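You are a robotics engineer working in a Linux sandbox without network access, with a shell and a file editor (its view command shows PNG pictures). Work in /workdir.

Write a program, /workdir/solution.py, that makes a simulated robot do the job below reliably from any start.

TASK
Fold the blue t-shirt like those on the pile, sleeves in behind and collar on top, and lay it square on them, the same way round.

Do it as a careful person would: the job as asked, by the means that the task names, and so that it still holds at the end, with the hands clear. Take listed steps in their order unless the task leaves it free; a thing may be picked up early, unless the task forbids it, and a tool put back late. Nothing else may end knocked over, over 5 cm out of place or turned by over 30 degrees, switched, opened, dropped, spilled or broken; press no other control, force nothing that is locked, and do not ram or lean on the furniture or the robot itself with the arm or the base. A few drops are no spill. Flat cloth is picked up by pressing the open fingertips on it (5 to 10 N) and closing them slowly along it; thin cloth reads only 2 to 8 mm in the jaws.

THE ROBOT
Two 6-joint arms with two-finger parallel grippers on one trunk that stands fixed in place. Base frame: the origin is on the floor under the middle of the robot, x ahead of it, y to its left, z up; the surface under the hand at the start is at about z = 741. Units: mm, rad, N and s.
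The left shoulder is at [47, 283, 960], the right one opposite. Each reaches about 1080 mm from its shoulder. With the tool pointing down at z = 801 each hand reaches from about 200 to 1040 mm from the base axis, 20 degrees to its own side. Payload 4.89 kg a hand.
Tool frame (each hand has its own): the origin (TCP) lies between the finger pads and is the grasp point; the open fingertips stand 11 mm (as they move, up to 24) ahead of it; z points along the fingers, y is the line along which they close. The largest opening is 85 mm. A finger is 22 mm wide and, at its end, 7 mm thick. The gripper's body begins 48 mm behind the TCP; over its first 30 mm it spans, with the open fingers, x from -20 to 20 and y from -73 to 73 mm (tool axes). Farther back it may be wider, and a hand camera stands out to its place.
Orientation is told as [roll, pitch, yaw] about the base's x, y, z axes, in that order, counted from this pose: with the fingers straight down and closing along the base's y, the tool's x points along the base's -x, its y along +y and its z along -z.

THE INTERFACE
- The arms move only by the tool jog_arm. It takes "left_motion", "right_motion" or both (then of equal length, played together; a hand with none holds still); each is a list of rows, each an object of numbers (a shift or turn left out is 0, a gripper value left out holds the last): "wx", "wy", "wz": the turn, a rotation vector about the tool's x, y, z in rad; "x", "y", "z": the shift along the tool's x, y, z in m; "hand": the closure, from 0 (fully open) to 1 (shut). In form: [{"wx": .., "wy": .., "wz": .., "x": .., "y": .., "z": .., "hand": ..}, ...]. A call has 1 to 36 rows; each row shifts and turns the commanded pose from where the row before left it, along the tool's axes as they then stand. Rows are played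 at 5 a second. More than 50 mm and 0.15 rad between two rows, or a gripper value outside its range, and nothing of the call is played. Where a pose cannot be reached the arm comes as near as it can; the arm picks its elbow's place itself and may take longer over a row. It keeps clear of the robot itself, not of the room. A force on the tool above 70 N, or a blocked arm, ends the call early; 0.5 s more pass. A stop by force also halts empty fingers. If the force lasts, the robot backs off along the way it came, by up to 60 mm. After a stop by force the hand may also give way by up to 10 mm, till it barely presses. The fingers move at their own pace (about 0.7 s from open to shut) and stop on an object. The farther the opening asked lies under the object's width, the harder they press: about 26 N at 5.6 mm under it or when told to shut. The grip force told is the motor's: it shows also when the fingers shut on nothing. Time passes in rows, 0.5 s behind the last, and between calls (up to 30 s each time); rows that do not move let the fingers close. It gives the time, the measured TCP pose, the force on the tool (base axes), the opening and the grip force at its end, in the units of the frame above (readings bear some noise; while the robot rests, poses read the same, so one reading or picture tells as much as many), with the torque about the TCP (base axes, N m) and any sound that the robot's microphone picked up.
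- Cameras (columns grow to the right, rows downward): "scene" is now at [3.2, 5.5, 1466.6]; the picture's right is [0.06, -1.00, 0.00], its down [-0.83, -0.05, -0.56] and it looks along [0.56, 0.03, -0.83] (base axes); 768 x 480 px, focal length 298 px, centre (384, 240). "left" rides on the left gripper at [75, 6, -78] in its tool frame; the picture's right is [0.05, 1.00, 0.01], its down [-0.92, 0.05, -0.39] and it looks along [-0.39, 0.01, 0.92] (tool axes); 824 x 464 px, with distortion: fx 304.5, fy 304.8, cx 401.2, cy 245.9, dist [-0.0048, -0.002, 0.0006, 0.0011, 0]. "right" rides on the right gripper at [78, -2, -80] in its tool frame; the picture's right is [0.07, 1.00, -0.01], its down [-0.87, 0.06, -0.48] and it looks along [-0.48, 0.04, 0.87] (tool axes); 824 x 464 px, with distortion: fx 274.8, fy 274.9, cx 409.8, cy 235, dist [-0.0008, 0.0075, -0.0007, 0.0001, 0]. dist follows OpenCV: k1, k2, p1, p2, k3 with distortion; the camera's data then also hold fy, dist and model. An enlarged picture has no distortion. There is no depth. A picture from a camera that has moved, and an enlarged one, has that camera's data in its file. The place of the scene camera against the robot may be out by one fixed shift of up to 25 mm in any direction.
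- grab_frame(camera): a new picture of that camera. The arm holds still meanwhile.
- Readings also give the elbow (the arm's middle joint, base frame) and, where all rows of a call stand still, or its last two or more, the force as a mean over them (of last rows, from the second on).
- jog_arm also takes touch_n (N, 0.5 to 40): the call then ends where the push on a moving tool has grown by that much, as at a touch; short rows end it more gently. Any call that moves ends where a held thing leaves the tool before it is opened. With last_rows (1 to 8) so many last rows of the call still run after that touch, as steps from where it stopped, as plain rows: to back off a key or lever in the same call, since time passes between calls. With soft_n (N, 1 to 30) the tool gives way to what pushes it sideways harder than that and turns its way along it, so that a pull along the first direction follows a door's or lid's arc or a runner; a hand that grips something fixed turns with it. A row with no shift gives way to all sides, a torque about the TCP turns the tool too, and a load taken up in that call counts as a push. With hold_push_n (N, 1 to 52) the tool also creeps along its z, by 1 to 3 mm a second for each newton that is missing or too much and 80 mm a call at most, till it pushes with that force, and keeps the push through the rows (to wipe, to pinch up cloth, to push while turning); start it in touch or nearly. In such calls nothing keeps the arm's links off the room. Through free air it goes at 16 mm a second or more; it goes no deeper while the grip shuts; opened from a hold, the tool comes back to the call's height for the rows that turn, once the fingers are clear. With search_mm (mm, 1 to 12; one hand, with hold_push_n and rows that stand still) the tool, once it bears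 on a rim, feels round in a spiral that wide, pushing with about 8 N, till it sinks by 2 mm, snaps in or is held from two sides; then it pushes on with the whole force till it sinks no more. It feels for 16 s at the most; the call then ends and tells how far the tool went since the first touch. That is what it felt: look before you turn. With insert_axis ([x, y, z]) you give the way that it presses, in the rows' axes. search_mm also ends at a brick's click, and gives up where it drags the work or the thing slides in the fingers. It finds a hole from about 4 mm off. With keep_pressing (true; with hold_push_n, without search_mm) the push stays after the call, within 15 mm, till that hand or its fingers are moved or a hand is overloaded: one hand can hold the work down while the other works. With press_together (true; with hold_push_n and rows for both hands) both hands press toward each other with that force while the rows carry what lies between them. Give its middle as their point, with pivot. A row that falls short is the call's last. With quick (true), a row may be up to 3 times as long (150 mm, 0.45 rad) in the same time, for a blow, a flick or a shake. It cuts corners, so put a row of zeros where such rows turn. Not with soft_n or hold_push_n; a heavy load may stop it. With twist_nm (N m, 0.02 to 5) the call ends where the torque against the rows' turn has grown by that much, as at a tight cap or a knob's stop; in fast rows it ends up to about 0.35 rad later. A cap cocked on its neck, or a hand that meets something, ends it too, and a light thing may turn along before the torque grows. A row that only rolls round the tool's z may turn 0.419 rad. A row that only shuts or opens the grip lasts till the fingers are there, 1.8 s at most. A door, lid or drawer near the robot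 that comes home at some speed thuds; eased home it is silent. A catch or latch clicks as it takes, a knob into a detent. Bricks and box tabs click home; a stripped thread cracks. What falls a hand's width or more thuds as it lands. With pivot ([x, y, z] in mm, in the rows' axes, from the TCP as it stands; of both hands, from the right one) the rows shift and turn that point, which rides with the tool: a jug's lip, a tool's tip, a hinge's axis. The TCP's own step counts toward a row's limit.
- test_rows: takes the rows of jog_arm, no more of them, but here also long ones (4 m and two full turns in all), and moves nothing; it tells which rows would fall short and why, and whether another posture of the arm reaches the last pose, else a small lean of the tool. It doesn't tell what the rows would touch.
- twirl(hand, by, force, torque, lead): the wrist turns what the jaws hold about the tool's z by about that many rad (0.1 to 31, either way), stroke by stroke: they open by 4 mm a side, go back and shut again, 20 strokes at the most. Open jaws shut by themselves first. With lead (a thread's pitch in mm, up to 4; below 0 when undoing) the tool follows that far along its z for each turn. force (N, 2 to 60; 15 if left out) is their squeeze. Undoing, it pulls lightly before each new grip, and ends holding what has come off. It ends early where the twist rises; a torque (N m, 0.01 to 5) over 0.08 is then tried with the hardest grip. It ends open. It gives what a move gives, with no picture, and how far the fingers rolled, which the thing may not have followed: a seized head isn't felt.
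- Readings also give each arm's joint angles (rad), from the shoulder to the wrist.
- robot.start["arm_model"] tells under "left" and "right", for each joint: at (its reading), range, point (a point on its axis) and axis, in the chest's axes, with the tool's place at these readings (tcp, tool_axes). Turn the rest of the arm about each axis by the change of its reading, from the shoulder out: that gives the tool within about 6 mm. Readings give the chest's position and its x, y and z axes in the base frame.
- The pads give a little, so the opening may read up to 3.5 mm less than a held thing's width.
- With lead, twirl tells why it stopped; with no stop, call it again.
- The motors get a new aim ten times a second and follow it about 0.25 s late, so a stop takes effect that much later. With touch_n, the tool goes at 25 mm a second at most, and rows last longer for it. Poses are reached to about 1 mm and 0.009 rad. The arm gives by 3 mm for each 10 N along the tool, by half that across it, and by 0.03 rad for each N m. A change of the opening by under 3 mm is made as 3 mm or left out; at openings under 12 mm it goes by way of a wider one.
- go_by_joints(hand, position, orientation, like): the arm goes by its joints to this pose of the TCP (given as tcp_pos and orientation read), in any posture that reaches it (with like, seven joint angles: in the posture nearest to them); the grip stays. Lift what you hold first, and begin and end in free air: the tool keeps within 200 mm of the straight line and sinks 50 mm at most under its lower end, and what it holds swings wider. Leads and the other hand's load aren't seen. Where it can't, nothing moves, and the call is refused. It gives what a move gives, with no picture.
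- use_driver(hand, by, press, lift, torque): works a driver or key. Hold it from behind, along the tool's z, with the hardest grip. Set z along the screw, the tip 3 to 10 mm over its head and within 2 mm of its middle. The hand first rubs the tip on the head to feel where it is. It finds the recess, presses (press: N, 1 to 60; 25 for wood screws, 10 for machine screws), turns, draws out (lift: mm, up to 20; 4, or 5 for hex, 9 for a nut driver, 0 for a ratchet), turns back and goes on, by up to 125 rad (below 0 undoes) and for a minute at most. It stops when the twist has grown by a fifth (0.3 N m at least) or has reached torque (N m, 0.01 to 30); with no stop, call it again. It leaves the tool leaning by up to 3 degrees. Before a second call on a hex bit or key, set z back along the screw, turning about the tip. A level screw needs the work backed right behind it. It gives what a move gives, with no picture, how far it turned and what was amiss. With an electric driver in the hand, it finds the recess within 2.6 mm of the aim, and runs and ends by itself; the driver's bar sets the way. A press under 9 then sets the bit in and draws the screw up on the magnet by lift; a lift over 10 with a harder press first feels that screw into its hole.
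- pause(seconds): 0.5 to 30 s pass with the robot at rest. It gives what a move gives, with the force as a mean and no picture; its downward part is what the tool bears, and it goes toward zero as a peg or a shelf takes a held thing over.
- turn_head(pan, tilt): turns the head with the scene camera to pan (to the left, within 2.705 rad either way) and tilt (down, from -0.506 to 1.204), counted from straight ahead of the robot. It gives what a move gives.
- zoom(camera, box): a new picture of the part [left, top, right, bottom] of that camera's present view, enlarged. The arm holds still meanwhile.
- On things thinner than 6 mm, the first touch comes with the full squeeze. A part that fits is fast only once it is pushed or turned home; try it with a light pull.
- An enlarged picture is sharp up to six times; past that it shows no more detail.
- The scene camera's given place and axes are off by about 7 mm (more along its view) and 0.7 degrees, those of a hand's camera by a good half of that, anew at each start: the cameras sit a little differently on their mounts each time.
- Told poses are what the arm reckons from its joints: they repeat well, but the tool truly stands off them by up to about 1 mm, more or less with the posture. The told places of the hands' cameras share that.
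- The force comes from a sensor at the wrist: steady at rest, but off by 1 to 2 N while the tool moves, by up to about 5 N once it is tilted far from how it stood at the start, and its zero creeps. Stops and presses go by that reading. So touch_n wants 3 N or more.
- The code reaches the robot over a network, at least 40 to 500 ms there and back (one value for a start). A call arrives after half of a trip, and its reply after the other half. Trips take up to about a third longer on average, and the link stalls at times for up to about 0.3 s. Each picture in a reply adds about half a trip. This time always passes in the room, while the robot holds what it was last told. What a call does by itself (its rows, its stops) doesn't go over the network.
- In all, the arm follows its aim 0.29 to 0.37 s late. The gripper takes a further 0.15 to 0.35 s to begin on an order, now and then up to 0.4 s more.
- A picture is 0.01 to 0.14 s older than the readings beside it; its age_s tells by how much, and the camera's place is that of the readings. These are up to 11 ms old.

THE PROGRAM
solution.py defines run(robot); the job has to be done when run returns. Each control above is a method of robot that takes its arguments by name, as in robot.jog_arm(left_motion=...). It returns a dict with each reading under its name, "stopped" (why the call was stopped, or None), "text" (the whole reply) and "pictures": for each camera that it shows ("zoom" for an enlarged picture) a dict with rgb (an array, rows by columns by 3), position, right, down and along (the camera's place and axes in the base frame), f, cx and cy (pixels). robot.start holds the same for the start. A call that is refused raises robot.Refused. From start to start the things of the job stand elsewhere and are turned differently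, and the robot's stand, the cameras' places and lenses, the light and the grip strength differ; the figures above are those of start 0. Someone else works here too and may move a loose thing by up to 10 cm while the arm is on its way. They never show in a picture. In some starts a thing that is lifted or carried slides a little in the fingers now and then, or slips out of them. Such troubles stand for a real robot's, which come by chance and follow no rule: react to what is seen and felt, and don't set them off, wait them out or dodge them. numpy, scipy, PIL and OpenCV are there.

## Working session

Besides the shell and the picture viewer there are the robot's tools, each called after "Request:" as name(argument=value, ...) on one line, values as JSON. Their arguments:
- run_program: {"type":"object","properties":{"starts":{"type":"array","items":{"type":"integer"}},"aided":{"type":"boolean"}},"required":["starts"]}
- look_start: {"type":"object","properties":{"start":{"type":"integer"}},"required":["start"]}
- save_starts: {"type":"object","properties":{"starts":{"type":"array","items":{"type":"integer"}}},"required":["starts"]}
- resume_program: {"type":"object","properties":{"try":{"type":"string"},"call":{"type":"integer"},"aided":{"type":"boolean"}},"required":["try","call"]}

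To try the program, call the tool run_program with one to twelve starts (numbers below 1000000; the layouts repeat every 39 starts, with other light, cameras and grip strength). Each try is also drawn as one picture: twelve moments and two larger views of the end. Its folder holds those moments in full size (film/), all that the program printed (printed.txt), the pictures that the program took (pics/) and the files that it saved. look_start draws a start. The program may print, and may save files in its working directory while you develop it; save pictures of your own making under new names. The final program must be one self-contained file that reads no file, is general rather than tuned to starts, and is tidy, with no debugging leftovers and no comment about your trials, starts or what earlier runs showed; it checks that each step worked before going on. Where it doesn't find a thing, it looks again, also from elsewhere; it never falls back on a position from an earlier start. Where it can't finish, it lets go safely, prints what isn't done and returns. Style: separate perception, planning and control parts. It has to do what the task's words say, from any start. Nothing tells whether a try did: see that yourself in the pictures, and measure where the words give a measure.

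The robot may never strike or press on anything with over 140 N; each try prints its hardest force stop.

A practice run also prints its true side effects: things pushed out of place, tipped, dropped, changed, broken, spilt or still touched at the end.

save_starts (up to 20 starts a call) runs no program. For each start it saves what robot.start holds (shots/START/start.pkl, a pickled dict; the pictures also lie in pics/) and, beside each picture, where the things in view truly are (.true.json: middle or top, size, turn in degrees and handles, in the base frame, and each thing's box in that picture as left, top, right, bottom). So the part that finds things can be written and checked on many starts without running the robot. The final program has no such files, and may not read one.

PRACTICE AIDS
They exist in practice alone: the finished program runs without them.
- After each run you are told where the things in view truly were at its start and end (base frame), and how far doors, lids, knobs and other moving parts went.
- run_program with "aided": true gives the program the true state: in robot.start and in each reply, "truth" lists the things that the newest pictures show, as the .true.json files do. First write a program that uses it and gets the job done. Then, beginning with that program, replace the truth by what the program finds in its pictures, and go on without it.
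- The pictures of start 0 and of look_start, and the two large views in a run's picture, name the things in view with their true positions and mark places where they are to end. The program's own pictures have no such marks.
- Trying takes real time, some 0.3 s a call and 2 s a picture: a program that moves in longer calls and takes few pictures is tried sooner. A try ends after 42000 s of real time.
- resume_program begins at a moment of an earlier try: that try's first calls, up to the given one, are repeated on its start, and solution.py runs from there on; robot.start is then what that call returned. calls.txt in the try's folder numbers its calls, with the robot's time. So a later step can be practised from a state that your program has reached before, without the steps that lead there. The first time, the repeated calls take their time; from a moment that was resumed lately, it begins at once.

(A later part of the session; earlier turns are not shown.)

View /tmp/m.png

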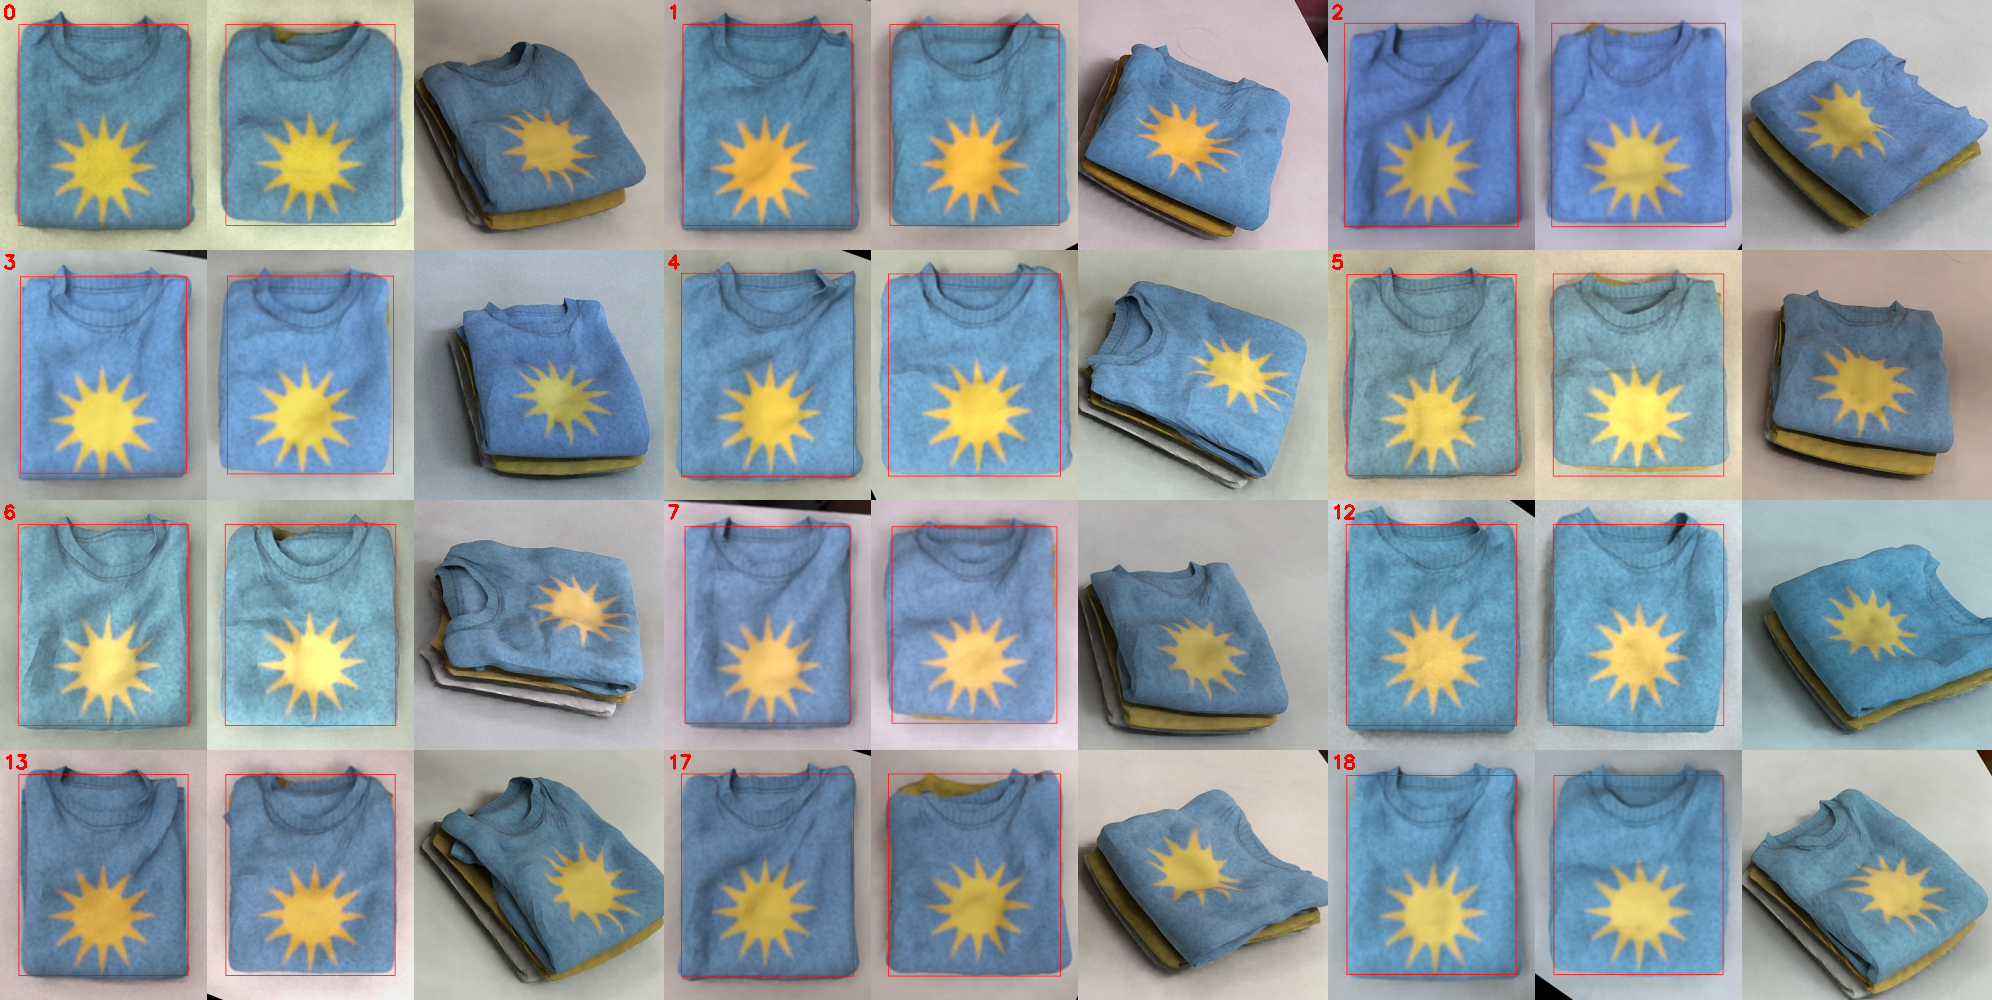

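```bash
cd /workdir && for r in 026_start17 017_start51; do grep "TRUTH stage" runs/$r/log.txt | cut -c12-200 | head -6; echo; done; grep "PLAN\|PACKET" runs/026_start12/log.txt | cut -c1-130;  grep -A1 "press<fold" runs/026_start12/log.txt | cut -c1-150; grep "FOUND\|TRUTH shirt" runs/026_start12/log.txt | cut -c1-150
```

```text
 own [[75, 14, 9], [75, -32, 10], [26, 53, 14], [30, -53, 10]] neck [107, 1, 2] corners [[-97, -91, 4], [108, -83, 17], [101, 84, 15], [-104, 83, 13]] mid [-5, -1, 12] top 37
 own [[74, 12, 10], [73, -28, 10], [26, 53, 11], [32, -52, 16]] neck [107, 1, 2] corners [[-87, -94, 5], [105, -80, 19], [93, 82, 6], [-96, 82, 11]] mid [-3, -1, 12] top 41
 own [[-21, 19, 97], [-18, -32, 121], [-65, 51, 139], [-59, -54, 141]] neck [3, -2, 99] corners [[-140, -95, 78], [14, -81, 131], [-11, 84, 118], [-135, 79, 75]] mid [-80, -3, 114] top 166
 own [[67, 13, 14], [69, -28, 13], [27, 56, 19], [30, -56, 22]] neck [86, 3, 6] corners [[-87, -97, 10], [105, -77, 21], [81, 84, 8], [-91, 80, 24]] mid [-3, -2, 17] top 47
 own [[67, 13, 14], [69, -29, 13], [26, 48, 21], [29, -60, 22]] neck [89, 3, 7] corners [[-89, -98, 6], [108, -79, 20], [83, 81, 20], [-92, 79, 23]] mid [-4, -5, 18] top 44
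 own [[67, 13, 14], [69, -29, 13], [26, 48, 21], [29, -60, 22]] neck [89, 3, 7] corners [[-89, -98, 6], [108, -79, 20], [83, 81, 20], [-92, 79, 23]] mid [-4, -5, 18] top 44

 own [[77, 16, 9], [73, -26, 11], [31, 59, 14], [9, -35, 10]] neck [108, 1, 1] corners [[104, -80, 20], [104, 83, 21], [-104, 89, 22], [-104, -87, 8]] mid [-7, 3, 13] top 36
 own [[77, 11, 11], [69, -28, 15], [31, 55, 12], [6, -35, 4]] neck [104, -5, 1] corners [[100, -82, 18], [99, 80, 13], [-94, 88, 23], [-101, -88, 7]] mid [-6, 0, 12] top 37
 own [[-18, 28, 99], [-21, -29, 113], [-63, 55, 144], [-74, -32, 104]] neck [4, -1, 104] corners [[-162, -82, 73], [10, -80, 138], [-12, 88, 116], [-146, 94, 77]] mid [-87, 4, 110] top 166
 own [[66, 21, 8], [59, -32, 13], [26, 59, 18], [-4, -33, 7]] neck [91, 1, 7] corners [[-104, -90, 10], [100, -81, 25], [74, 86, 6], [-100, 86, 20]] mid [-12, 0, 16] top 43
 own [[65, 20, 9], [57, -34, 14], [25, 55, 26], [-6, -34, 10]] neck [94, -3, 7] corners [[-109, -91, 3], [97, -89, 14], [79, 84, 8], [-103, 86, 18]] mid [-15, -1, 18] top 45
 own [[65, 20, 9], [57, -34, 14], [26, 55, 27], [-6, -34, 10]] neck [94, -3, 7] corners [[-109, -91, 3], [98, -88, 15], [80, 83, 8], [-104, 86, 17]] mid [-15, -1, 17] top 42

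PACKET box(512 -33 z732 a-148.1 L222 W181) off [1.0, -4.0] turn -0.7 overhang 13
PLAN [[180.51, 1.0, 0.65, 0.6, -1.0], [180.51, -1.0, 0.8, -0.2, -1.0]] [700. -77.] -66 False
PACKET box(695 -78 z732 a-67.5 L223 W179) off [-2.0, -5.0] turn -1.1 overhang 13
PLAN [[178.58, -1.0, 0.8, 0.5, 1.0], [178.58, 1.0, 0.65, 0.2, -1.0]] [663. -18.] -135 False
PACKET box(661 -20 z732 a-132.9 L223 W181) off [2.0, 2.0] turn 1.9 overhang 12
PLAN [[180.53, 1.0, 0.65, 0.6, -1.0], [180.53, -1.0, 0.8, -0.2, -1.0]] [700. -77.] -66 False
PACKET box(698 -77 z732 a-68.7 L223 W179) off [-2.0, -1.0] turn -2.3 overhang 13
PLAN [[179.3, 1.0, 0.65, 0.6, -1.0], [179.3, -1.0, 0.8, -0.2, -1.0]] [698. -77.] -69 True
PACKET box(530 -426 z769 a-68.9 L220 W183) off [0.0, 1.0] turn -2.8 overhang 9
J31 press<fold<fold_side<<lambda> t=56.6 rt=84 | l [588, 312, 755] F[-1, 0, 6] gap 38.4 | r [382, 70, 755] F[-2, -1, 9] gap 38.1 None
J32 send<play<play<play2 t=59.4 rt=123 | l [598, 297, 757] F[0, 2, 5] gap 1.5 | r [392, 55, 757] F[-1, 2, 7] gap 2.1 None
--
J43 press<fold<fold_side<<lambda> t=81.4 rt=233 | l [860, -96, 759] F[0, 0, 6] gap 38.4 | r [558, -200, 755] F[-1, 0, 8] gap 38.4 None
J44 send<play<play<play2 t=84.2 rt=273 | l [849, -81, 758] F[0, -1, 5] gap 0.0 | r [548, -185, 757] F[0, -1, 7] gap 2.1 None
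--
J57 press<fold<fold_side<<lambda> t=107.0 rt=345 | l [854, -99, 758] F[-1, 0, 7] gap 41.7 | r [546, -189, 755] F[-2, -1, 10] gap 41.7 None
J58 send<play<play<play2 t=109.7 rt=382 | l [843, -83, 758] F[1, -1, 6] gap 1.5 | r [535, -173, 758] F[1, -1, 8] gap 2.1 None
--
J69 press<fold<fold_in_half t=130.9 rt=516 | l [762, 205, 755] F[0, 0, 3] gap 46.5 | r [837, 84, 758] F[-1, 0, 7] gap 46.5 None
J70 send<play<play<play2 t=133.6 rt=571 | l [742, 194, 760] F[1, 0, 3] gap 3.3 | r [818, 72, 760] F[0, 2, 6] gap 2.1 None
FOUND table 731.5 731.0 pile box(528 -426 z769 a-66.1 L211 W179) cams [[0.0, 6.0, -1.0], [2.0, -3.0, 4.0]]
TRUTH shirt own [[-2, -165, 1], [9, 9, 14], [346, -57, 10], [343, -254, 2]] neck [434, -2, 1] corners [[1, 80, 5], [-2, -165, 1], [343, -254, 2], [427
TRUTH shirt own [[3, -155, 10], [10, 8, 14], [346, -59, 11], [342, -251, 0]] neck [434, -3, 1] corners [[1, 79, 5], [3, -155, 10], [342, -251, 0], [42
TRUTH shirt own [[10, -19, 12], [8, 11, 14], [346, -59, 10], [334, 43, 19]] neck [433, -4, 1] corners [[1, 80, 3], [1, -86, 4], [426, -92, 9], [426, 8
```

```bash
cd /workdir; cat src/a_geometry.py src/b_perception.py
```

```text
"""Fold the blue t-shirt and lay it on the pile of folded ones.

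The shirt lies on its front. Both hands fold its sides in with the sleeves, then its collar end
down to the hem. One hand turns the packet on the table; both take it by its sides, carry it to
the pile and lay it down, fold first. A hand camera looks from above before and after each step.

Lengths are in mm, angles in rad and forces in N, all in the robot's base frame.
"""
from collections import namedtuple
from itertools import product

import cv2
import numpy as np
from scipy.optimize import least_squares
from scipy.spatial import cKDTree
from scipy.spatial.transform import Rotation

HANDS = ("left", "right")
UP = np.array([0.0, 0.0, 1.0])
NOMINAL_TABLE_Z = 741.0
FULL_GAP = 85.0
FINGER_WIDTH = 22.0
FINGER_THICKNESS = 7.0


class Unfinished(Exception):
    """The job cannot go on; the message tells why."""


# ------------------------------------------------------------------------------------ geometry

def unit(vector):
    return vector / np.linalg.norm(vector, axis=-1, keepdims=True)


def dot(a, b):
    return (a * b).sum(-1)


def wrap(angle):
    return (angle + np.pi) % (2 * np.pi) - np.pi


def rotation(vector):
    return Rotation.from_rotvec(vector).as_matrix()


def turn_between(axes, other):
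    """The rotation vector, in the first axes, that leads to the other axes."""
    return Rotation.from_matrix(axes.T @ other).as_rotvec()


class Frame:
    """A level frame on a garment: u points to the collar, v to the left of that."""

    def __init__(self, origin, angle):
        self.origin = np.array(origin, float)
        self.angle = angle
        self.u = np.array([np.cos(angle), np.sin(angle), 0.0])
        self.v = np.array([-np.sin(angle), np.cos(angle), 0.0])

    def point(self, u, v, height=0.0):
        return self.origin + u * self.u + v * self.v + height * UP

    def shifted(self, u, v, height=0.0):
        return Frame(self.point(u, v, height), self.angle)

    def toward(self, other, share):
        return Frame(self.origin + share * (other.origin - self.origin),
                     self.angle + share * wrap(other.angle - self.angle))

    def local(self, points):
        """The u and the v of points."""
        return (points - self.origin) @ self.u, (points - self.origin) @ self.v


Pose = namedtuple("Pose", "tcp axes gap")


def tip_lead(gap):
    """How far the fingertips stand ahead of the TCP at an opening."""
    return np.interp(gap, [0, 20, 40, 60, 75, 85], [24, 23.7, 22, 18.5, 14.5, 11])


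def pointing_down(yaw):
    return rotation(UP * yaw) @ np.diag([-1.0, 1.0, -1.0])


def tips_at(point, axes, gap):
    """The pose with the middle between the fingertips at a point."""
    return Pose(point - axes[:, 2] * tip_lead(gap), axes, gap)


def tips_of(pose):
    return pose.tcp + pose.axes[:, 2] * tip_lead(pose.gap)


def to_finger(side, axes, gap):
    """From the middle between the fingertips to the one that lies toward `side`."""
    return axes[:, 1] * np.sign(axes[:, 1] @ side) * gap / 2


def finger_at(point, side, axes, gap):
    """The pose with the fingertip that lies toward `side` at a point."""
    return tips_at(point - to_finger(side, axes, gap), axes, gap)


def finger_of(pose, side):
    return tips_of(pose) + to_finger(side, pose.axes, pose.gap)


Posture = namedtuple("Posture", "span roll zero_roll balls")


def clearance(balls, others):
    """The distance between two chains of balls; a ball is its x, y, z and radius."""
    a, b = balls[..., :, None, :], others[..., None, :, :]
    return (np.linalg.norm(a[..., :3] - b[..., :3], axis=-1) - a[..., 3] - b[..., 3]).min((-2, -1))


class ArmModel:
    """Closed-form kinematics of one arm, elbow up, with its links as a chain of balls."""

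    MAX_SPAN, MIN_SPAN, MAX_ROLL = 808.0, 175.0, 2.95
    UPPER_ARM_BALLS, WRIST_AND_HAND_BALLS, HAND_BALLS = 10, 15, 8

    def __init__(self, start, hand):
        model = start["arm_model"][hand]
        points, axes = np.array(model["point"]), np.array(model["axis"])
        to_tool = np.array(model["tcp"]) - points[5]
        self.base = points[0] + start["chest position"]
        self.offset = (points[5] - points[0]) @ axes[1]
        self.upper = np.linalg.norm(np.cross(points[3] - points[1], axes[1]))
        self.fore = np.linalg.norm(np.cross(points[4] - points[3], axes[1]))
        self.link, self.tool = abs(to_tool @ axes[5]), abs(to_tool @ axes[6])

    def posture(self, tcp, axes):
        """The arm at a tool pose, or at an array of them. `span` is from shoulder to wrist."""
        x, y, z = axes[..., 0], axes[..., 1], axes[..., 2]
        flange = tcp - self.tool * z
        dx, dy, _ = np.moveaxis(flange - self.base, -1, 0)
        yaw = np.arctan2(dy, dx) - np.arcsin(np.clip(self.offset / np.hypot(dx, dy), -1, 1))
        ahead = np.stack([np.cos(yaw), np.sin(yaw), 0 * yaw], -1)
        across = np.cross(UP, ahead)
        back = unit(np.cross(across, z))
        knuckle = flange + self.link * back
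        wrist = knuckle - self.offset * across
        out, up = dot(wrist - self.base, ahead), dot(wrist - self.base, UP)
        span = np.hypot(out, up)
        cosine = (span ** 2 + self.upper ** 2 - self.fore ** 2) / (2 * span * self.upper)
        slope = (np.arctan2(up, out) + np.arccos(np.clip(cosine, -1, 1)))[..., None]
        elbow = self.base + self.upper * (ahead * np.cos(slope) + UP * np.sin(slope))
        base, inward = self.base + 0 * ahead, across * np.sign(self.offset)
        palm, camera = tcp - 70 * z, tcp - 80 * z + 85 * x
        links = [(base, base + 150 * inward, 65, 3),
                 (base + 138 * inward, elbow + 138 * inward, 52, 7),
                 (elbow + 150 * inward, elbow, 62, 3),
                 (elbow, wrist, 44, 7),
                 (wrist - 15 * inward, knuckle, 42, 3),
                 (knuckle + 20 * back, flange, 42, 3),
                 (flange - 20 * z, tcp - 90 * z, 42, 4),
                 (palm - 42 * y, palm + 42 * y, 26, 3),
                 (camera, camera, 25, 1)]
        centres = np.concatenate([np.linspace(a, b, n, axis=-2) for a, b, _, n in links], -2)
        radii = [radius for _, _, radius, n in links for _ in range(n)]
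        roll = np.arctan2(dot(np.cross(back, x), z), dot(back, x))
        return Posture(span, roll, back, np.insert(centres, 3, radii, -1))

    def postures(self, paths):
        return self.posture(np.array([[pose.tcp for pose in path] for path in paths]),
                            np.array([[pose.axes for pose in path] for path in paths]))

    def own_clearance(self, posture):
        return clearance(posture.balls[..., :self.UPPER_ARM_BALLS, :],
                         posture.balls[..., -self.WRIST_AND_HAND_BALLS:, :])

    def within_reach(self, pose):
        """The pose, leant about the fingertips toward the shoulder as far as the reach needs."""
        tips = tips_of(pose)
        hinge = unit(np.cross(UP, self.base - tips))
        for lean in np.arange(0, 0.8, 0.01):
            leant = tips_at(tips, rotation(hinge * lean) @ pose.axes, pose.gap)
            if self.posture(leant.tcp, leant.axes).span <= self.MAX_SPAN + 4:
                return leant
        return pose

    def way(self, start, goal, steps):
        """Poses along a straight line on which the last joint stays within its range."""
        rolls = [self.posture(pose.tcp, pose.axes).roll for pose in (start, goal)]
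        poses = []
        for share in np.linspace(0, 1, steps + 1)[1:]:
            tcp = start.tcp + share * (goal.tcp - start.tcp)
            z = unit(start.axes[:, 2] + share * (goal.axes[:, 2] - start.axes[:, 2]))
            zero_roll = self.posture(tcp, np.column_stack([z, z, z])).zero_roll
            x = rotation(z * np.interp(share, [0, 1], rolls)) @ zero_roll
            poses.append(Pose(tcp, np.column_stack([x, np.cross(z, x), z]), goal.gap))
        return poses


# ---------------------------------------------------------------------------------- perception

def project(picture, points):
    """The columns and rows at which a picture shows points; -1 behind the camera."""
    rays = points - np.array(picture["position"])
    depth = rays @ picture["along"]
    x, y = (rays @ picture[axis] / np.maximum(depth, 1.0) for axis in ("right", "down"))
    k1, k2, p1, p2, k3 = picture.get("dist", [0.0] * 5)
    r2 = x * x + y * y
    radial = 1 + k1 * r2 + k2 * r2 ** 2 + k3 * r2 ** 3
    column = picture["f"] * (x * radial + 2 * p1 * x * y + p2 * (r2 + 2 * x * x))
    row = picture.get("fy", picture["f"]) * (y * radial + p1 * (r2 + 2 * y * y) + 2 * p2 * x * y)
    in_front = (depth > 1.0) & (r2 < 4.0)
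    return (np.where(in_front, column + picture["cx"] - 0.5, -1),
            np.where(in_front, row + picture["cy"] - 0.5, -1))


def camera_offset(picture, pose):
    """How far a hand's camera sits off its told place, in tool axes, by its open fingertips."""
    brightness = cv2.GaussianBlur(np.asarray(picture["rgb"], np.float32).max(-1), (0, 0), 1.0)
    corners = np.array([[FINGER_WIDTH / 2 - 0.5, side * pose.gap / 2, tip_lead(pose.gap) - 0.5]
                        for side in (1, -1)])

    def pixels(offset):
        return np.transpose(project(picture, pose.tcp + (corners - offset) @ pose.axes.T))

    found, half = [], 45
    for side, expected in zip((1, -1), pixels(0.0)):
        patch = cv2.getRectSubPix(brightness, (2 * half + 1,) * 2, tuple(map(float, expected)))
        rows, columns = np.nonzero(patch <= np.percentile(patch, [2, 75]) @ [0.6, 0.4])
        corner = np.argmin(rows + side * columns)
        found.append(expected + [columns[corner] - half, rows[corner] - half])
    fit = least_squares(lambda offset: (pixels(offset) - found).ravel(), np.zeros(3))
    return fit.x if abs(fit.fun).max() < 2.5 and np.linalg.norm(fit.x) < 22 else None


def lay_flat(picture, balls, points):
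    """A picture's colours at points, and the points' distances from the camera.

    Colours are logarithms, counted from that of the table, the palest thing in view, so that a
    cast drops out. The distance is infinite outside the picture and behind the `balls`.
    """
    columns, rows = np.float32(project(picture, points))
    image = cv2.GaussianBlur(np.asarray(picture["rgb"], np.float32), (0, 0), 0.8)
    rgb = cv2.remap(image, columns, rows, cv2.INTER_LINEAR) + 4
    seen = ((columns >= 0) & (columns <= image.shape[1] - 1)
            & (rows >= 0) & (rows <= image.shape[0] - 1))
    rays = points - picture["position"]
    distance = np.linalg.norm(rays, axis=-1)
    for centre, radius in zip(balls[:, :3] - picture["position"], balls[:, 3]):
        seen &= rays @ centre < distance * np.sqrt(max(centre @ centre - radius ** 2, 0.0))
    paleness = rgb.min(-1) * seen
    pale = paleness >= (np.percentile(paleness[seen], 90) if seen.any() else 0)
    return np.log(rgb / np.median(rgb[pale], 0)), np.where(seen, distance, np.inf)


class TopView:
    """Pictures laid onto the level plane through `centre`, with its cells sorted by colour.

    `shots` pairs each picture with the balls that stand for the arms. Each cell takes its colour
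    from the nearest camera that sees it.
    """

    def __init__(self, shots, centre, radius, cells=480):
        steps = np.linspace(-radius, radius, cells)
        self.cell = steps[1] - steps[0]
        self.points = centre + np.stack(np.meshgrid(steps, steps, [0.0]), -1)[:, :, 0]
        colours, distances = zip(*(lay_flat(*shot, self.points) for shot in shots))
        nearest = np.argmin(distances, 0)[..., None]
        red, green, blue = np.moveaxis(np.choose(nearest, colours), -1, 0)
        self.seen = np.isfinite(distances).any(0)
        self.shade = green
        self.blue = self.seen & (blue - red > 0.27) & (blue > -1.3)
        self.yellow = self.seen & (green - blue > 0.33) & (red - green < 0.33) & (red > -1.3)
        self.table = self.seen & (abs(blue - red) < 0.15) & (green > -0.5)

    def outlines(self, mask):
        """The outlines of a mask's patches, the largest first."""
        mask = cv2.morphologyEx(mask.astype(np.uint8), cv2.MORPH_OPEN, np.ones((3, 3), np.uint8))
        contours = cv2.findContours(mask, cv2.RETR_EXTERNAL, cv2.CHAIN_APPROX_NONE)[0]
        found = [Outline(self.points[c[:, 0, 1], c[:, 0, 0]]) for c in contours if len(c) > 20]
        return sorted(found, key=lambda outline: -outline.area)

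    def depth_in(self, outline):
        """For each cell, how far it lies inside an outline; negative outside."""
        corners = np.round((outline.points - self.points[0, 0])[:, :2] / self.cell)
        inside = cv2.fillPoly(np.zeros(self.seen.shape, np.uint8), [corners.astype(np.int32)], 1)
        return self.cell * (cv2.distanceTransform(inside, cv2.DIST_L2, 5)
                            - cv2.distanceTransform(1 - inside, cv2.DIST_L2, 5))

    def share_around(self, outline, mask, near, far):
        depth = self.depth_in(outline)
        return mask[(depth < -near) & (depth > -far)].mean()

    def shows_all_of(self, outline):
        low, high = self.points[2, 2, :2], self.points[-3, -3, :2]
        within = ((outline.points[:, :2] > low) & (outline.points[:, :2] < high)).all()
        return within and self.share_around(outline, self.seen, 0, 3 * self.cell) > 0.99

    def shirt(self):
        """The outline of the blue shirt, however it is folded, or None.

        Cuts and inlets, which its print makes where it meets an edge, are bridged.
        """
        patches = self.outlines(self.bridged(self.blue, 8))
        outline = next((patch for patch in patches if patch.area > 15e3), None)
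        return outline and self.outlines(self.bridged(self.depth_in(outline) > 0, 32))[0]

    def bridged(self, mask, radius):
        return cv2.morphologyEx(np.uint8(mask), cv2.MORPH_CLOSE, self.disc(radius))

    def disc(self, radius):
        return cv2.getStructuringElement(cv2.MORPH_ELLIPSE, (2 * int(radius / self.cell) + 1,) * 2)

    def pile(self):
        """The outline of the pile's top shirt, a compact patch with table around it, or None."""
        return next((o for o in self.outlines(self.yellow)
                     if 15e3 < o.area < 80e3 and o.radius < 220
                     and self.share_around(o, self.table, 25, 50) > 0.4), None)

    def contradicts(self, outline, margin, flat):
        """Whether table shows inside an outline, or blue outside that of the flat shirt."""
        depth = self.depth_in(outline)
        wrong = self.table & (depth > margin)
        if flat:
            wrong |= self.blue & (depth < -margin - 8)
        broad = cv2.morphologyEx(np.uint8(wrong), cv2.MORPH_OPEN, self.disc(5))
        return broad.sum() * self.cell ** 2 > 700


Box = namedtuple("Box", "frame length width")


class Outline:
    """The edge of a garment as seen from above."""

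    def __init__(self, points):
        self.points = points
        moments = cv2.moments(points[:, :2].astype(np.float32))
        self.area = max(moments["m00"], 1.0)
        self.centre = np.array([moments["m10"] / self.area, moments["m01"] / self.area,
                                points[0, 2]])
        self.radius = np.linalg.norm(points - self.centre, axis=1).max()

    def farthest(self, direction):
        return self.points[np.argmax(self.points @ direction)]

    def mirror_angle(self):
        """The direction, up to half a turn, of the line about which it is most symmetric."""
        angles = np.radians(np.arange(360))
        extent = ((self.points - self.centre)[:, :2] @ [np.cos(angles), np.sin(angles)]).max(0)
        errors = [np.abs(extent - extent[(k - np.arange(360)) % 360]).mean() for k in range(360)]
        return np.radians(np.argmin(errors) / 2)

    def edge(self, frame):
        """Distance and slant of the middle part of the edge that a frame's u points to."""
        u, v = frame.local(self.points)
        stations = v.min() + np.ptp(v) * np.linspace(0.15, 0.85, 15)
        reach = [u[abs(v - station) < 4].max() for station in stations]
        return np.mean(reach), -np.arctan(np.polyfit(stations, reach, 1)[0])

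    def box(self, angle):
        """The rectangle along its edges, with the collar end near the direction `angle`."""
        tightest = np.radians(cv2.minAreaRect(self.points[:, :2].astype(np.float32))[2])
        angle += wrap(4 * (tightest - angle)) / 4
        for _ in range(3):
            edges = [self.edge(Frame(self.centre, angle + k * np.pi / 2)) for k in range(4)]
            (collar, left, end, right), slants = zip(*edges)
            angle += np.average(slants[1:], weights=[collar + end, left + right, collar + end])
        frame = Frame(self.centre, angle).shifted((collar - end) / 2, (left - right) / 2)
        return Box(frame, collar + end, left + right)

    def overhang(self, box):
        """How far it sticks out of a rectangle."""
        u, v = box.frame.local(self.points)
        return max(abs(u).max() - box.length / 2, abs(v).max() - box.width / 2)


def size_error(box, other):
    return max(abs(box.length - other.length), abs(box.width - other.width))


def edge_error(box, other):
    """How far a rectangle's edges lie off those of another, at the worst corner."""
    errors = []
    for end, side in product((1, -1), repeat=2):
        u, v = other.frame.local(box.frame.point(end * box.length / 2, side * box.width / 2))
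        errors += [abs(u - end * other.length / 2), abs(v - side * other.width / 2)]
    return max(errors)


def hem_corner(outline, frame, side):
    return outline.farthest(side * frame.v - frame.u)


def sleeve_direction(frame, side):
    """The line that halves the angle of a sleeve's outer corner."""
    return unit(side * frame.v + 0.2 * frame.u)


def flat_shirt_frame(outline):
    """The frame of the shirt lying open, with its origin in the middle of the hem."""
    frame = Frame(outline.centre, outline.mirror_angle())
    sleeves = (outline.farthest(frame.v) + outline.farthest(-frame.v)) / 2
    if frame.local(sleeves)[0] < 0:
        frame = Frame(outline.centre, wrap(frame.angle + np.pi))
    return Frame((hem_corner(outline, frame, 1) + hem_corner(outline, frame, -1)) / 2, frame.angle)


def follow(frame, before, after):
    """Where a frame on the shirt has gone, by the parts of its outline that kept their shape."""
    old, new = (outline.points[:, :2] @ [1, 1j] for outline in (before, after))
    tree = cKDTree(after.points[:, :2])
    fits = []
    for shift in (0j, (after.centre - before.centre)[:2] @ [1, 1j]):
        turn = 1 + 0j
        for _ in range(40):
            moved = old * turn + shift
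            distances, nearest = tree.query(np.column_stack([moved.real, moved.imag]))
            kept = distances < max(2.5 * np.percentile(distances, 40), 6.0)
            a, b = old[kept], new[nearest[kept]]
            turn = np.exp(1j * np.angle(np.vdot(a - a.mean(), b - b.mean())))
            shift = b.mean() - turn * a.mean()
        fits.append((np.minimum(distances, 8.0).mean(), turn, shift))
    _, turn, shift = min(fits, key=lambda fit: fit[0])
    origin = (frame.origin[:2] @ [1, 1j]) * turn + shift
    return Frame([origin.real, origin.imag, frame.origin[2]], frame.angle + np.angle(turn))


def height_by_parallax(outlines, cameras):
    """The z of an outline that two cameras, side by side, have seen on one assumed plane."""
    baseline = (cameras[1] - cameras[0])[:2]
    parallax = (outlines[0].centre - outlines[1].centre)[:2] @ baseline / (baseline @ baseline)
    assumed = outlines[0].centre[2]
    return assumed + (cameras[0][2] - assumed) * parallax / (1 + parallax)


def collar_scores(view, outline, printed=False):
    """For the four ways round of a folded shirt: how plainly a collar shows, and its box."""
    def blurred(size):
        return cv2.GaussianBlur(view.shade, (0, 0), size / view.cell)

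    seams = np.maximum(blurred(4.0) - blurred(1.5), 0)
    inside = view.depth_in(outline) > 10
    if printed:
        inside &= cv2.dilate(np.uint8(view.yellow), view.disc(16)) == 0
    angle = outline.box(0.0).frame.angle
    scored = []
    for quarter in range(4):
        box = outline.box(angle + quarter * np.pi / 2)
        u, v = box.frame.local(view.points)
        neckline = inside & (np.hypot(u - box.length / 2, v) < 0.35 * box.width)
        scored.append((np.sqrt((seams[neckline] ** 2).mean()) * box.length / box.width, box))
    return sorted(scored, key=lambda pair: -pair[0])
```

```bash
cd /workdir; cat src/c_planning.py
```

```text
# ------------------------------------------------------------------------------------ planning

SLEEVE, HEM, OFFS = 13, -1, 3


def rest_pose(hand):
    """High up and to the side, where the arm hides nothing from the scene camera."""
    return Pose(np.array([440.0, 350.0 if hand == "left" else -350.0, 1130.0]),
                pointing_down(0.0), FULL_GAP)


def viewing_pose(picture, pose, centre, radius):
    """Where a hand's camera sees a circle between its picture's upper edge and its fingers.

    `picture` is any picture of that camera, and `pose` the hand's pose when it was taken.
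    """
    camera = pose.axes.T @ (picture["position"] - pose.tcp)
    along = pose.axes.T @ picture["along"]
    upper_edge = np.arctan2(-along[0], along[2]) - np.arctan(picture["cy"] / picture["f"])
    fingers = np.arctan((camera[0] - FINGER_WIDTH / 2) / (tip_lead(FULL_GAP) - camera[2]))
    height = radius / np.tan((fingers - upper_edge) / 2)
    axes = pointing_down(0.0) @ rotation([0, (fingers + upper_edge) / 2, 0])
    return Pose(centre + UP * height - axes @ camera, axes, FULL_GAP)


def surveying_poses(frame, height):
    """Both hands over the shirt's middle, cameras outward, each to see its own half."""
    return {hand_toward(side * frame.v): Pose(
        frame.point(0, side * 175, height), pointing_down(frame.angle - side * np.pi / 2), FULL_GAP)
        for side in (1, -1)}


# The inner finger presses on `point`, the outer one beyond the edge, toward `out`. The pinched
# edge is taken to `goal`, and the fingers leave over it at the height `brush`.
Pinch = namedtuple("Pinch", "point out axes gap goal brush")


def pinch_axes(yaw, out, lean):
    return rotation(np.cross(UP, out) * lean) @ pointing_down(yaw)


def hand_toward(direction):
    return "left" if direction[1] > 0 else "right"


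def side_fold(outline, frame, side, width, deeper):
    """The pinches that fold in what lies beyond one side of a strip of that width."""
    out = side * frame.v
    raised = 0 if side > 0 else 7

    def pinch(point, line, height):
        u, v = frame.local(point)
        return Pinch(frame.point(u, v), out, pinch_axes(frame.angle, out, 0.04), 38 + deeper,
                     frame.point(u, 2 * side * line - v, 16 + height), 10 + height)

    u, v = frame.local(outline.points)
    beyond = side * v > width / 2 + 22
    upper, lower = beyond & (u > 0.5 * u.max()), beyond & (u < 0.25 * u.max())
    pinches = []
    if upper.any():
        along = sleeve_direction(frame, side)
        cuff = max(outline.points[upper], key=lambda point: point @ along)
        pinches.append(pinch(cuff - along * (29 + deeper), width / 2 + SLEEVE, raised))
    if lower.any():
        corner = max(outline.points[lower], key=lambda point: point @ (out - frame.u))
        pinches.append(pinch(corner + 22 * frame.u - out * (26 + deeper),
                             width / 2 + HEM + 2.5 * side, 0))
    return pinches


def half_fold(outline, frame, deeper):
    """The pinches that take the strip's shoulders down to just past its hem."""
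    u, v = frame.local(outline.points)

    def middle(station, reach):
        sides = v[abs(u - station) < reach]
        return (sides.max() + sides.min()) / 2, np.ptp(sides)

    (hem, _), (neck, width) = middle(u.min() + 70, 45), middle(u.max() - 55, 10)
    bite, spread = 36 + deeper, width / 2 - 18
    shoulders = np.mean([u[abs(v - neck - side * spread) < 4].max() for side in (1, -1)])
    return [Pinch(frame.point(shoulders - bite, neck + side * spread), frame.u,
                  pinch_axes(frame.angle - side * np.pi / 2, frame.u, 0.08), bite + 10,
                  frame.point(u.min() + bite + 2, hem + OFFS + side * spread, 30), 24)
            for side in (1, -1)]


def share_out(pinches, models):
    """Gives each pinch to a hand, so that the arms reach and keep apart."""
    def cost(hands):
        postures = [models[hand].postures([folding_path(pinch, 0.7, 10)])
                    for hand, pinch in zip(hands, pinches)]
        spans = np.array([posture.span.max() for posture in postures])
        room = [clearance(a.balls, b.balls).min() for a, b in zip(postures, postures[1:])]
        return (np.maximum(spans - ArmModel.MAX_SPAN, 0).sum() + 0.01 * spans.max()
                - 4 * min(room + [40]))

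    return dict(zip(min(HANDS, HANDS[::-1], key=cost), pinches))


def closing_path(pressed, pinch):
    """The outer finger sweeps the edge up against the inner one, which stays in place."""
    inner = finger_of(pressed, -pinch.out)
    gaps = [*np.linspace(pinch.gap, 0, 8)[1:], 0]
    return [finger_at(inner, -pinch.out, pressed.axes, gap) for gap in gaps]


def folding_path(pinch, rise, steps):
    """Half an ellipse over the fold line, flat enough not to pull on what stays lying."""
    start = pinch.point + 3 * UP
    chord = pinch.goal - start
    top = UP * rise * np.linalg.norm(chord[:2]) / 2
    return [tips_at(start + chord * (1 - np.cos(t)) / 2 + top * np.sin(t), pinch.axes, 0)
            for t in np.linspace(0, np.pi, steps + 1)[1:]]


def brushing_path(pose, onward, z):
    """The jaws open, and the trailing finger strokes the upturned edge flat at the height z."""
    gap, start = 26, finger_of(pose, -onward)
    low = np.array([start[0], start[1], z])
    opening = [finger_at(start, -onward, pose.axes, g)._replace(gap=gap) for g in (0, gap / 2, gap)]
    stroke = [low + onward * step for step in (0, 10, 20, 30)] + [low + onward * 35 + UP * 45]
    return opening + [finger_at(point, -onward, pose.axes, gap) for point in stroke]


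def turning_path(model, start, goal):
    """Open fingertips, one behind the other on the packet, take it from one frame to another."""
    def path(yaw, turn):
        steps = int(max(abs(turn) / 0.13, np.linalg.norm(goal.origin - start.origin) / 20)) + 2
        return [tips_at(start.toward(goal, share).origin, pointing_down(yaw + turn * share),
                        FULL_GAP) for share in np.linspace(0, 1, steps)]

    def cost(poses):
        rolls = np.unwrap([model.posture(pose.tcp, pose.axes).roll for pose in poses])
        return max(abs(rolls).max(), model.MAX_ROLL - 0.1), len(poses)

    turn = wrap(goal.angle - start.angle)
    yaws = start.angle + np.pi / 2, start.angle - np.pi / 2
    turns = turn, turn - np.copysign(2 * np.pi, turn)
    return min((path(*choice) for choice in product(yaws, turns)), key=cost)


def landing_frames(goal):
    """The trailing fold touches down first, and the rest is drawn out flat from it."""
    steps = [(-91, 135), (-86, 115), (-73, 99), (-57, 85), (-42, 70), (-27, 55), (-14, 39),
             (-5, 24), (0, 10)]
    return [goal.shifted(u, 0, height) for u, height in steps]


class SideGrip(namedtuple("SideGrip", "width side tilt skew camera")):
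    """A hold on a long side of a packet of that width, one finger under it and one on top.

    The hand leans outward by `tilt`, and along the packet by `skew`, which leaves the pads'
    plane as it is and lets a far arm reach. `camera` tells which end the camera is turned to.
    """

    AHEAD = 26.0  # from the packet's middle toward the collar, whose end is the limp one
    SCOOP, DEPTH = 25.0, 36.0  # how far the lower finger lies inside the edge: open, and shut
    SPREAD = 4.0
    BEST_TILT = 0.8

    def for_taking(self):
        """The same hold at the tilt that scoops best and keeps the hand's body off the table."""
        return self._replace(tilt=min(self.BEST_TILT, np.arccos(0.56 / np.cos(self.skew))))

    def axes(self, frame):
        inward = -self.side * frame.v * np.sin(self.tilt) - UP * np.cos(self.tilt)
        z = inward * np.cos(self.skew) + frame.u * np.sin(self.skew)
        x = (frame.u * np.cos(self.skew) - inward * np.sin(self.skew)) * self.camera
        return np.column_stack([x, np.cross(z, x), z])

    def pose(self, frame, depth=DEPTH, gap=0.0, height=0.0):
        """The lower finger skims the frame's plane, `depth` inside the packet's edge."""
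        axes = self.axes(frame)
        skim = 0.5 + FINGER_THICKNESS * abs(axes[2, 1]) + FINGER_WIDTH / 2 * abs(axes[2, 0])
        point = frame.point(self.AHEAD + 12 * np.sin(self.skew),
                            self.side * (self.width / 2 - depth), height + skim)
        return finger_at(point, self.side * frame.v, axes, gap)

    def hover(self, frame):
        return self.for_taking().pose(frame, -25, 58, 90)

    def taking_path(self, frame):
        """The lower finger slides under the edge; the upper one draws the top taut as it shuts."""
        pose = self.for_taking().pose
        path = [pose(frame, -15, 58, height) for height in (50, 30, 15, 5, 0)]
        path += [pose(frame, depth, 58) for depth in np.linspace(-3, self.SCOOP, 3)]
        for gap in (56, 48, 41, 35, 30, 26, 22, 18, 14, 10, 5, 0, 0):
            depth = np.interp(gap, [0, 30], [self.DEPTH, self.SCOOP])
            path.append(pose(frame, depth, gap)._replace(gap=max(gap - 5, 0)))
        return path

    def carrying_path(self, start, goal, steps):
        """Up from where the packet lay, and across to where the landing begins."""
        taking, over = self.for_taking(), landing_frames(goal)[0]
        lifted = start.shifted(-25, 0, over.origin[2] - start.origin[2])
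        path = [taking.pose(start.toward(lifted, share))
                for share in np.linspace(0, 1, steps // 2, endpoint=False)]
        for share in np.linspace(0, 1, steps + 1):
            grip = self._replace(tilt=taking.tilt + share * (self.tilt - taking.tilt))
            path.append(grip.pose(lifted.toward(over, share)))
        return path

    def landing_path(self, goal):
        """Down onto a frame, drawing the sides apart at the last."""
        frames = landing_frames(goal)
        return ([self.pose(frame) for frame in frames[:-2]]
                + [self.pose(frame, self.DEPTH - self.SPREAD) for frame in frames[-2:]])

    def leaving_path(self, frame):
        """The lower finger slides out as the jaws open, so that the upper one drags nothing."""
        def pose(gap, height=0.0):
            return self.pose(frame, self.DEPTH - self.SPREAD - gap * np.cos(self.tilt), gap, height)

        widest = min((self.DEPTH + 14) / np.cos(self.tilt), 70)
        path = [pose(gap)._replace(gap=min(gap + 12, widest)) for gap in np.linspace(0, widest, 8)]
        return path + [pose(widest, height) for height in (15, 60)]

    def patting_path(self, frame):
        """The shut fingers pat the packet's side flat."""
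        return [self.pose(frame, 20, 0, height) for height in (85, 60, 40, 20, 14, 14, 40, 85)]


class CarryPlanner:
    """Chooses both hands' grips, and where the packet is to lie when they take it."""

    def __init__(self, models, pile, width, table_z):
        self.models, self.pile, self.width, self.table_z = models, pile, width, table_z

    def plan(self, packet, spots):
        """The grips, and the packet's frame or one at a spot, with the least strain and skew."""
        goal = self.pile.frame
        frames = [Frame(spot, goal.angle + turn)
                  for spot in spots for turn in np.linspace(-1.2, 1.2, 7)]
        if abs(wrap(packet.angle - goal.angle)) < 1.4 or not spots:
            frames.append(packet)
        efforts = [0.25 * (frame is not packet) + 0.05 * abs(wrap(frame.angle - goal.angle))
                   + 5e-4 * abs(np.linalg.norm(frame.origin - goal.origin) - 370)
                   for frame in frames]
        least, best = np.inf, None
        for (cost, grips), index in product(self.landing_choices()[:16], np.argsort(efforts)):
            if cost + efforts[index] < least:
                total = cost + efforts[index] + self.strain(grips, frames[index])
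                if total < least:
                    least, best = total, (grips, frames[index])
        return best

    def landing_choices(self):
        """Pairs of grips with what they cost over the pile, the best first."""
        frames = landing_frames(self.pile.frame)
        leans = [(tilt, skew) for tilt in (0.8, 0.65, 0.5, 0.35)
                 for skew in np.linspace(-0.8, 0.8, 17) if np.cos(tilt) * np.cos(skew) > 0.58]
        choices = []
        for side in (1, -1):
            grips, postures, costs = {}, {}, {}
            for hand, own_side in zip(HANDS, (side, -side)):
                grips[hand] = [SideGrip(self.width, own_side, *lean, end)
                               for lean in leans for end in (1, -1)]
                postures[hand], costs[hand] = self.arm_strain(hand, [
                    [grip.pose(frames[0]), grip.pose(frames[-1]), grip.pose(frames[-1], -25, 40)]
                    for grip in grips[hand]])
                costs[hand] += [abs(grip.skew) + 2 * (0.8 - grip.tilt) for grip in grips[hand]]
            for i, j in product(*(np.argsort(costs[hand])[:60] for hand in HANDS)):
                crowding = self.crowding(postures["left"], i, postures["right"], j)
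                choices.append((costs["left"][i] + costs["right"][j] + crowding,
                                {"left": grips["left"][i], "right": grips["right"][j]}))
        return sorted(choices, key=lambda choice: choice[0])

    def strain(self, grips, start):
        """How far taking the packet at a frame and carrying it over breaks the arms' limits."""
        postures, total = {}, 0.0
        for hand, grip in grips.items():
            path = [grip.hover(start), grip.for_taking().pose(start, -15, 58),
                    *grip.carrying_path(start, self.pile.frame, 8)]
            postures[hand], strain = self.arm_strain(hand, [path])
            total += strain[0]
        return total + self.crowding(postures["left"], 0, postures["right"], 0)

    def arm_strain(self, hand, paths):
        """An arm's postures along paths; for each, the cm by which it breaks its worst limit."""
        model = self.models[hand]
        posture = model.postures(paths)
        u, v = self.pile.frame.local(posture.balls[..., :3])
        over_pile = (abs(u) < self.pile.length / 2 + 40) & (abs(v) < self.pile.width / 2 + 40)
        ground = np.where(over_pile, self.pile.frame.origin[2], self.table_z)
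        excess = [posture.span - model.MAX_SPAN, model.MIN_SPAN - posture.span,
                  200 * (abs(np.unwrap(posture.roll)) - model.MAX_ROLL),
                  22 - model.own_clearance(posture),
                  (ground + 1.2 * posture.balls[..., 3] - posture.balls[..., 2]).max(-1)]
        return posture, np.maximum(np.max(excess, (0, 2)), 0) / 10

    @staticmethod
    def crowding(left, i, right, j):
        """A cost that grows as the arms come within 45 mm of each other on paths i and j."""
        return (max(45 - clearance(left.balls[i], right.balls[j]).min(), 0) / 30) ** 2
```

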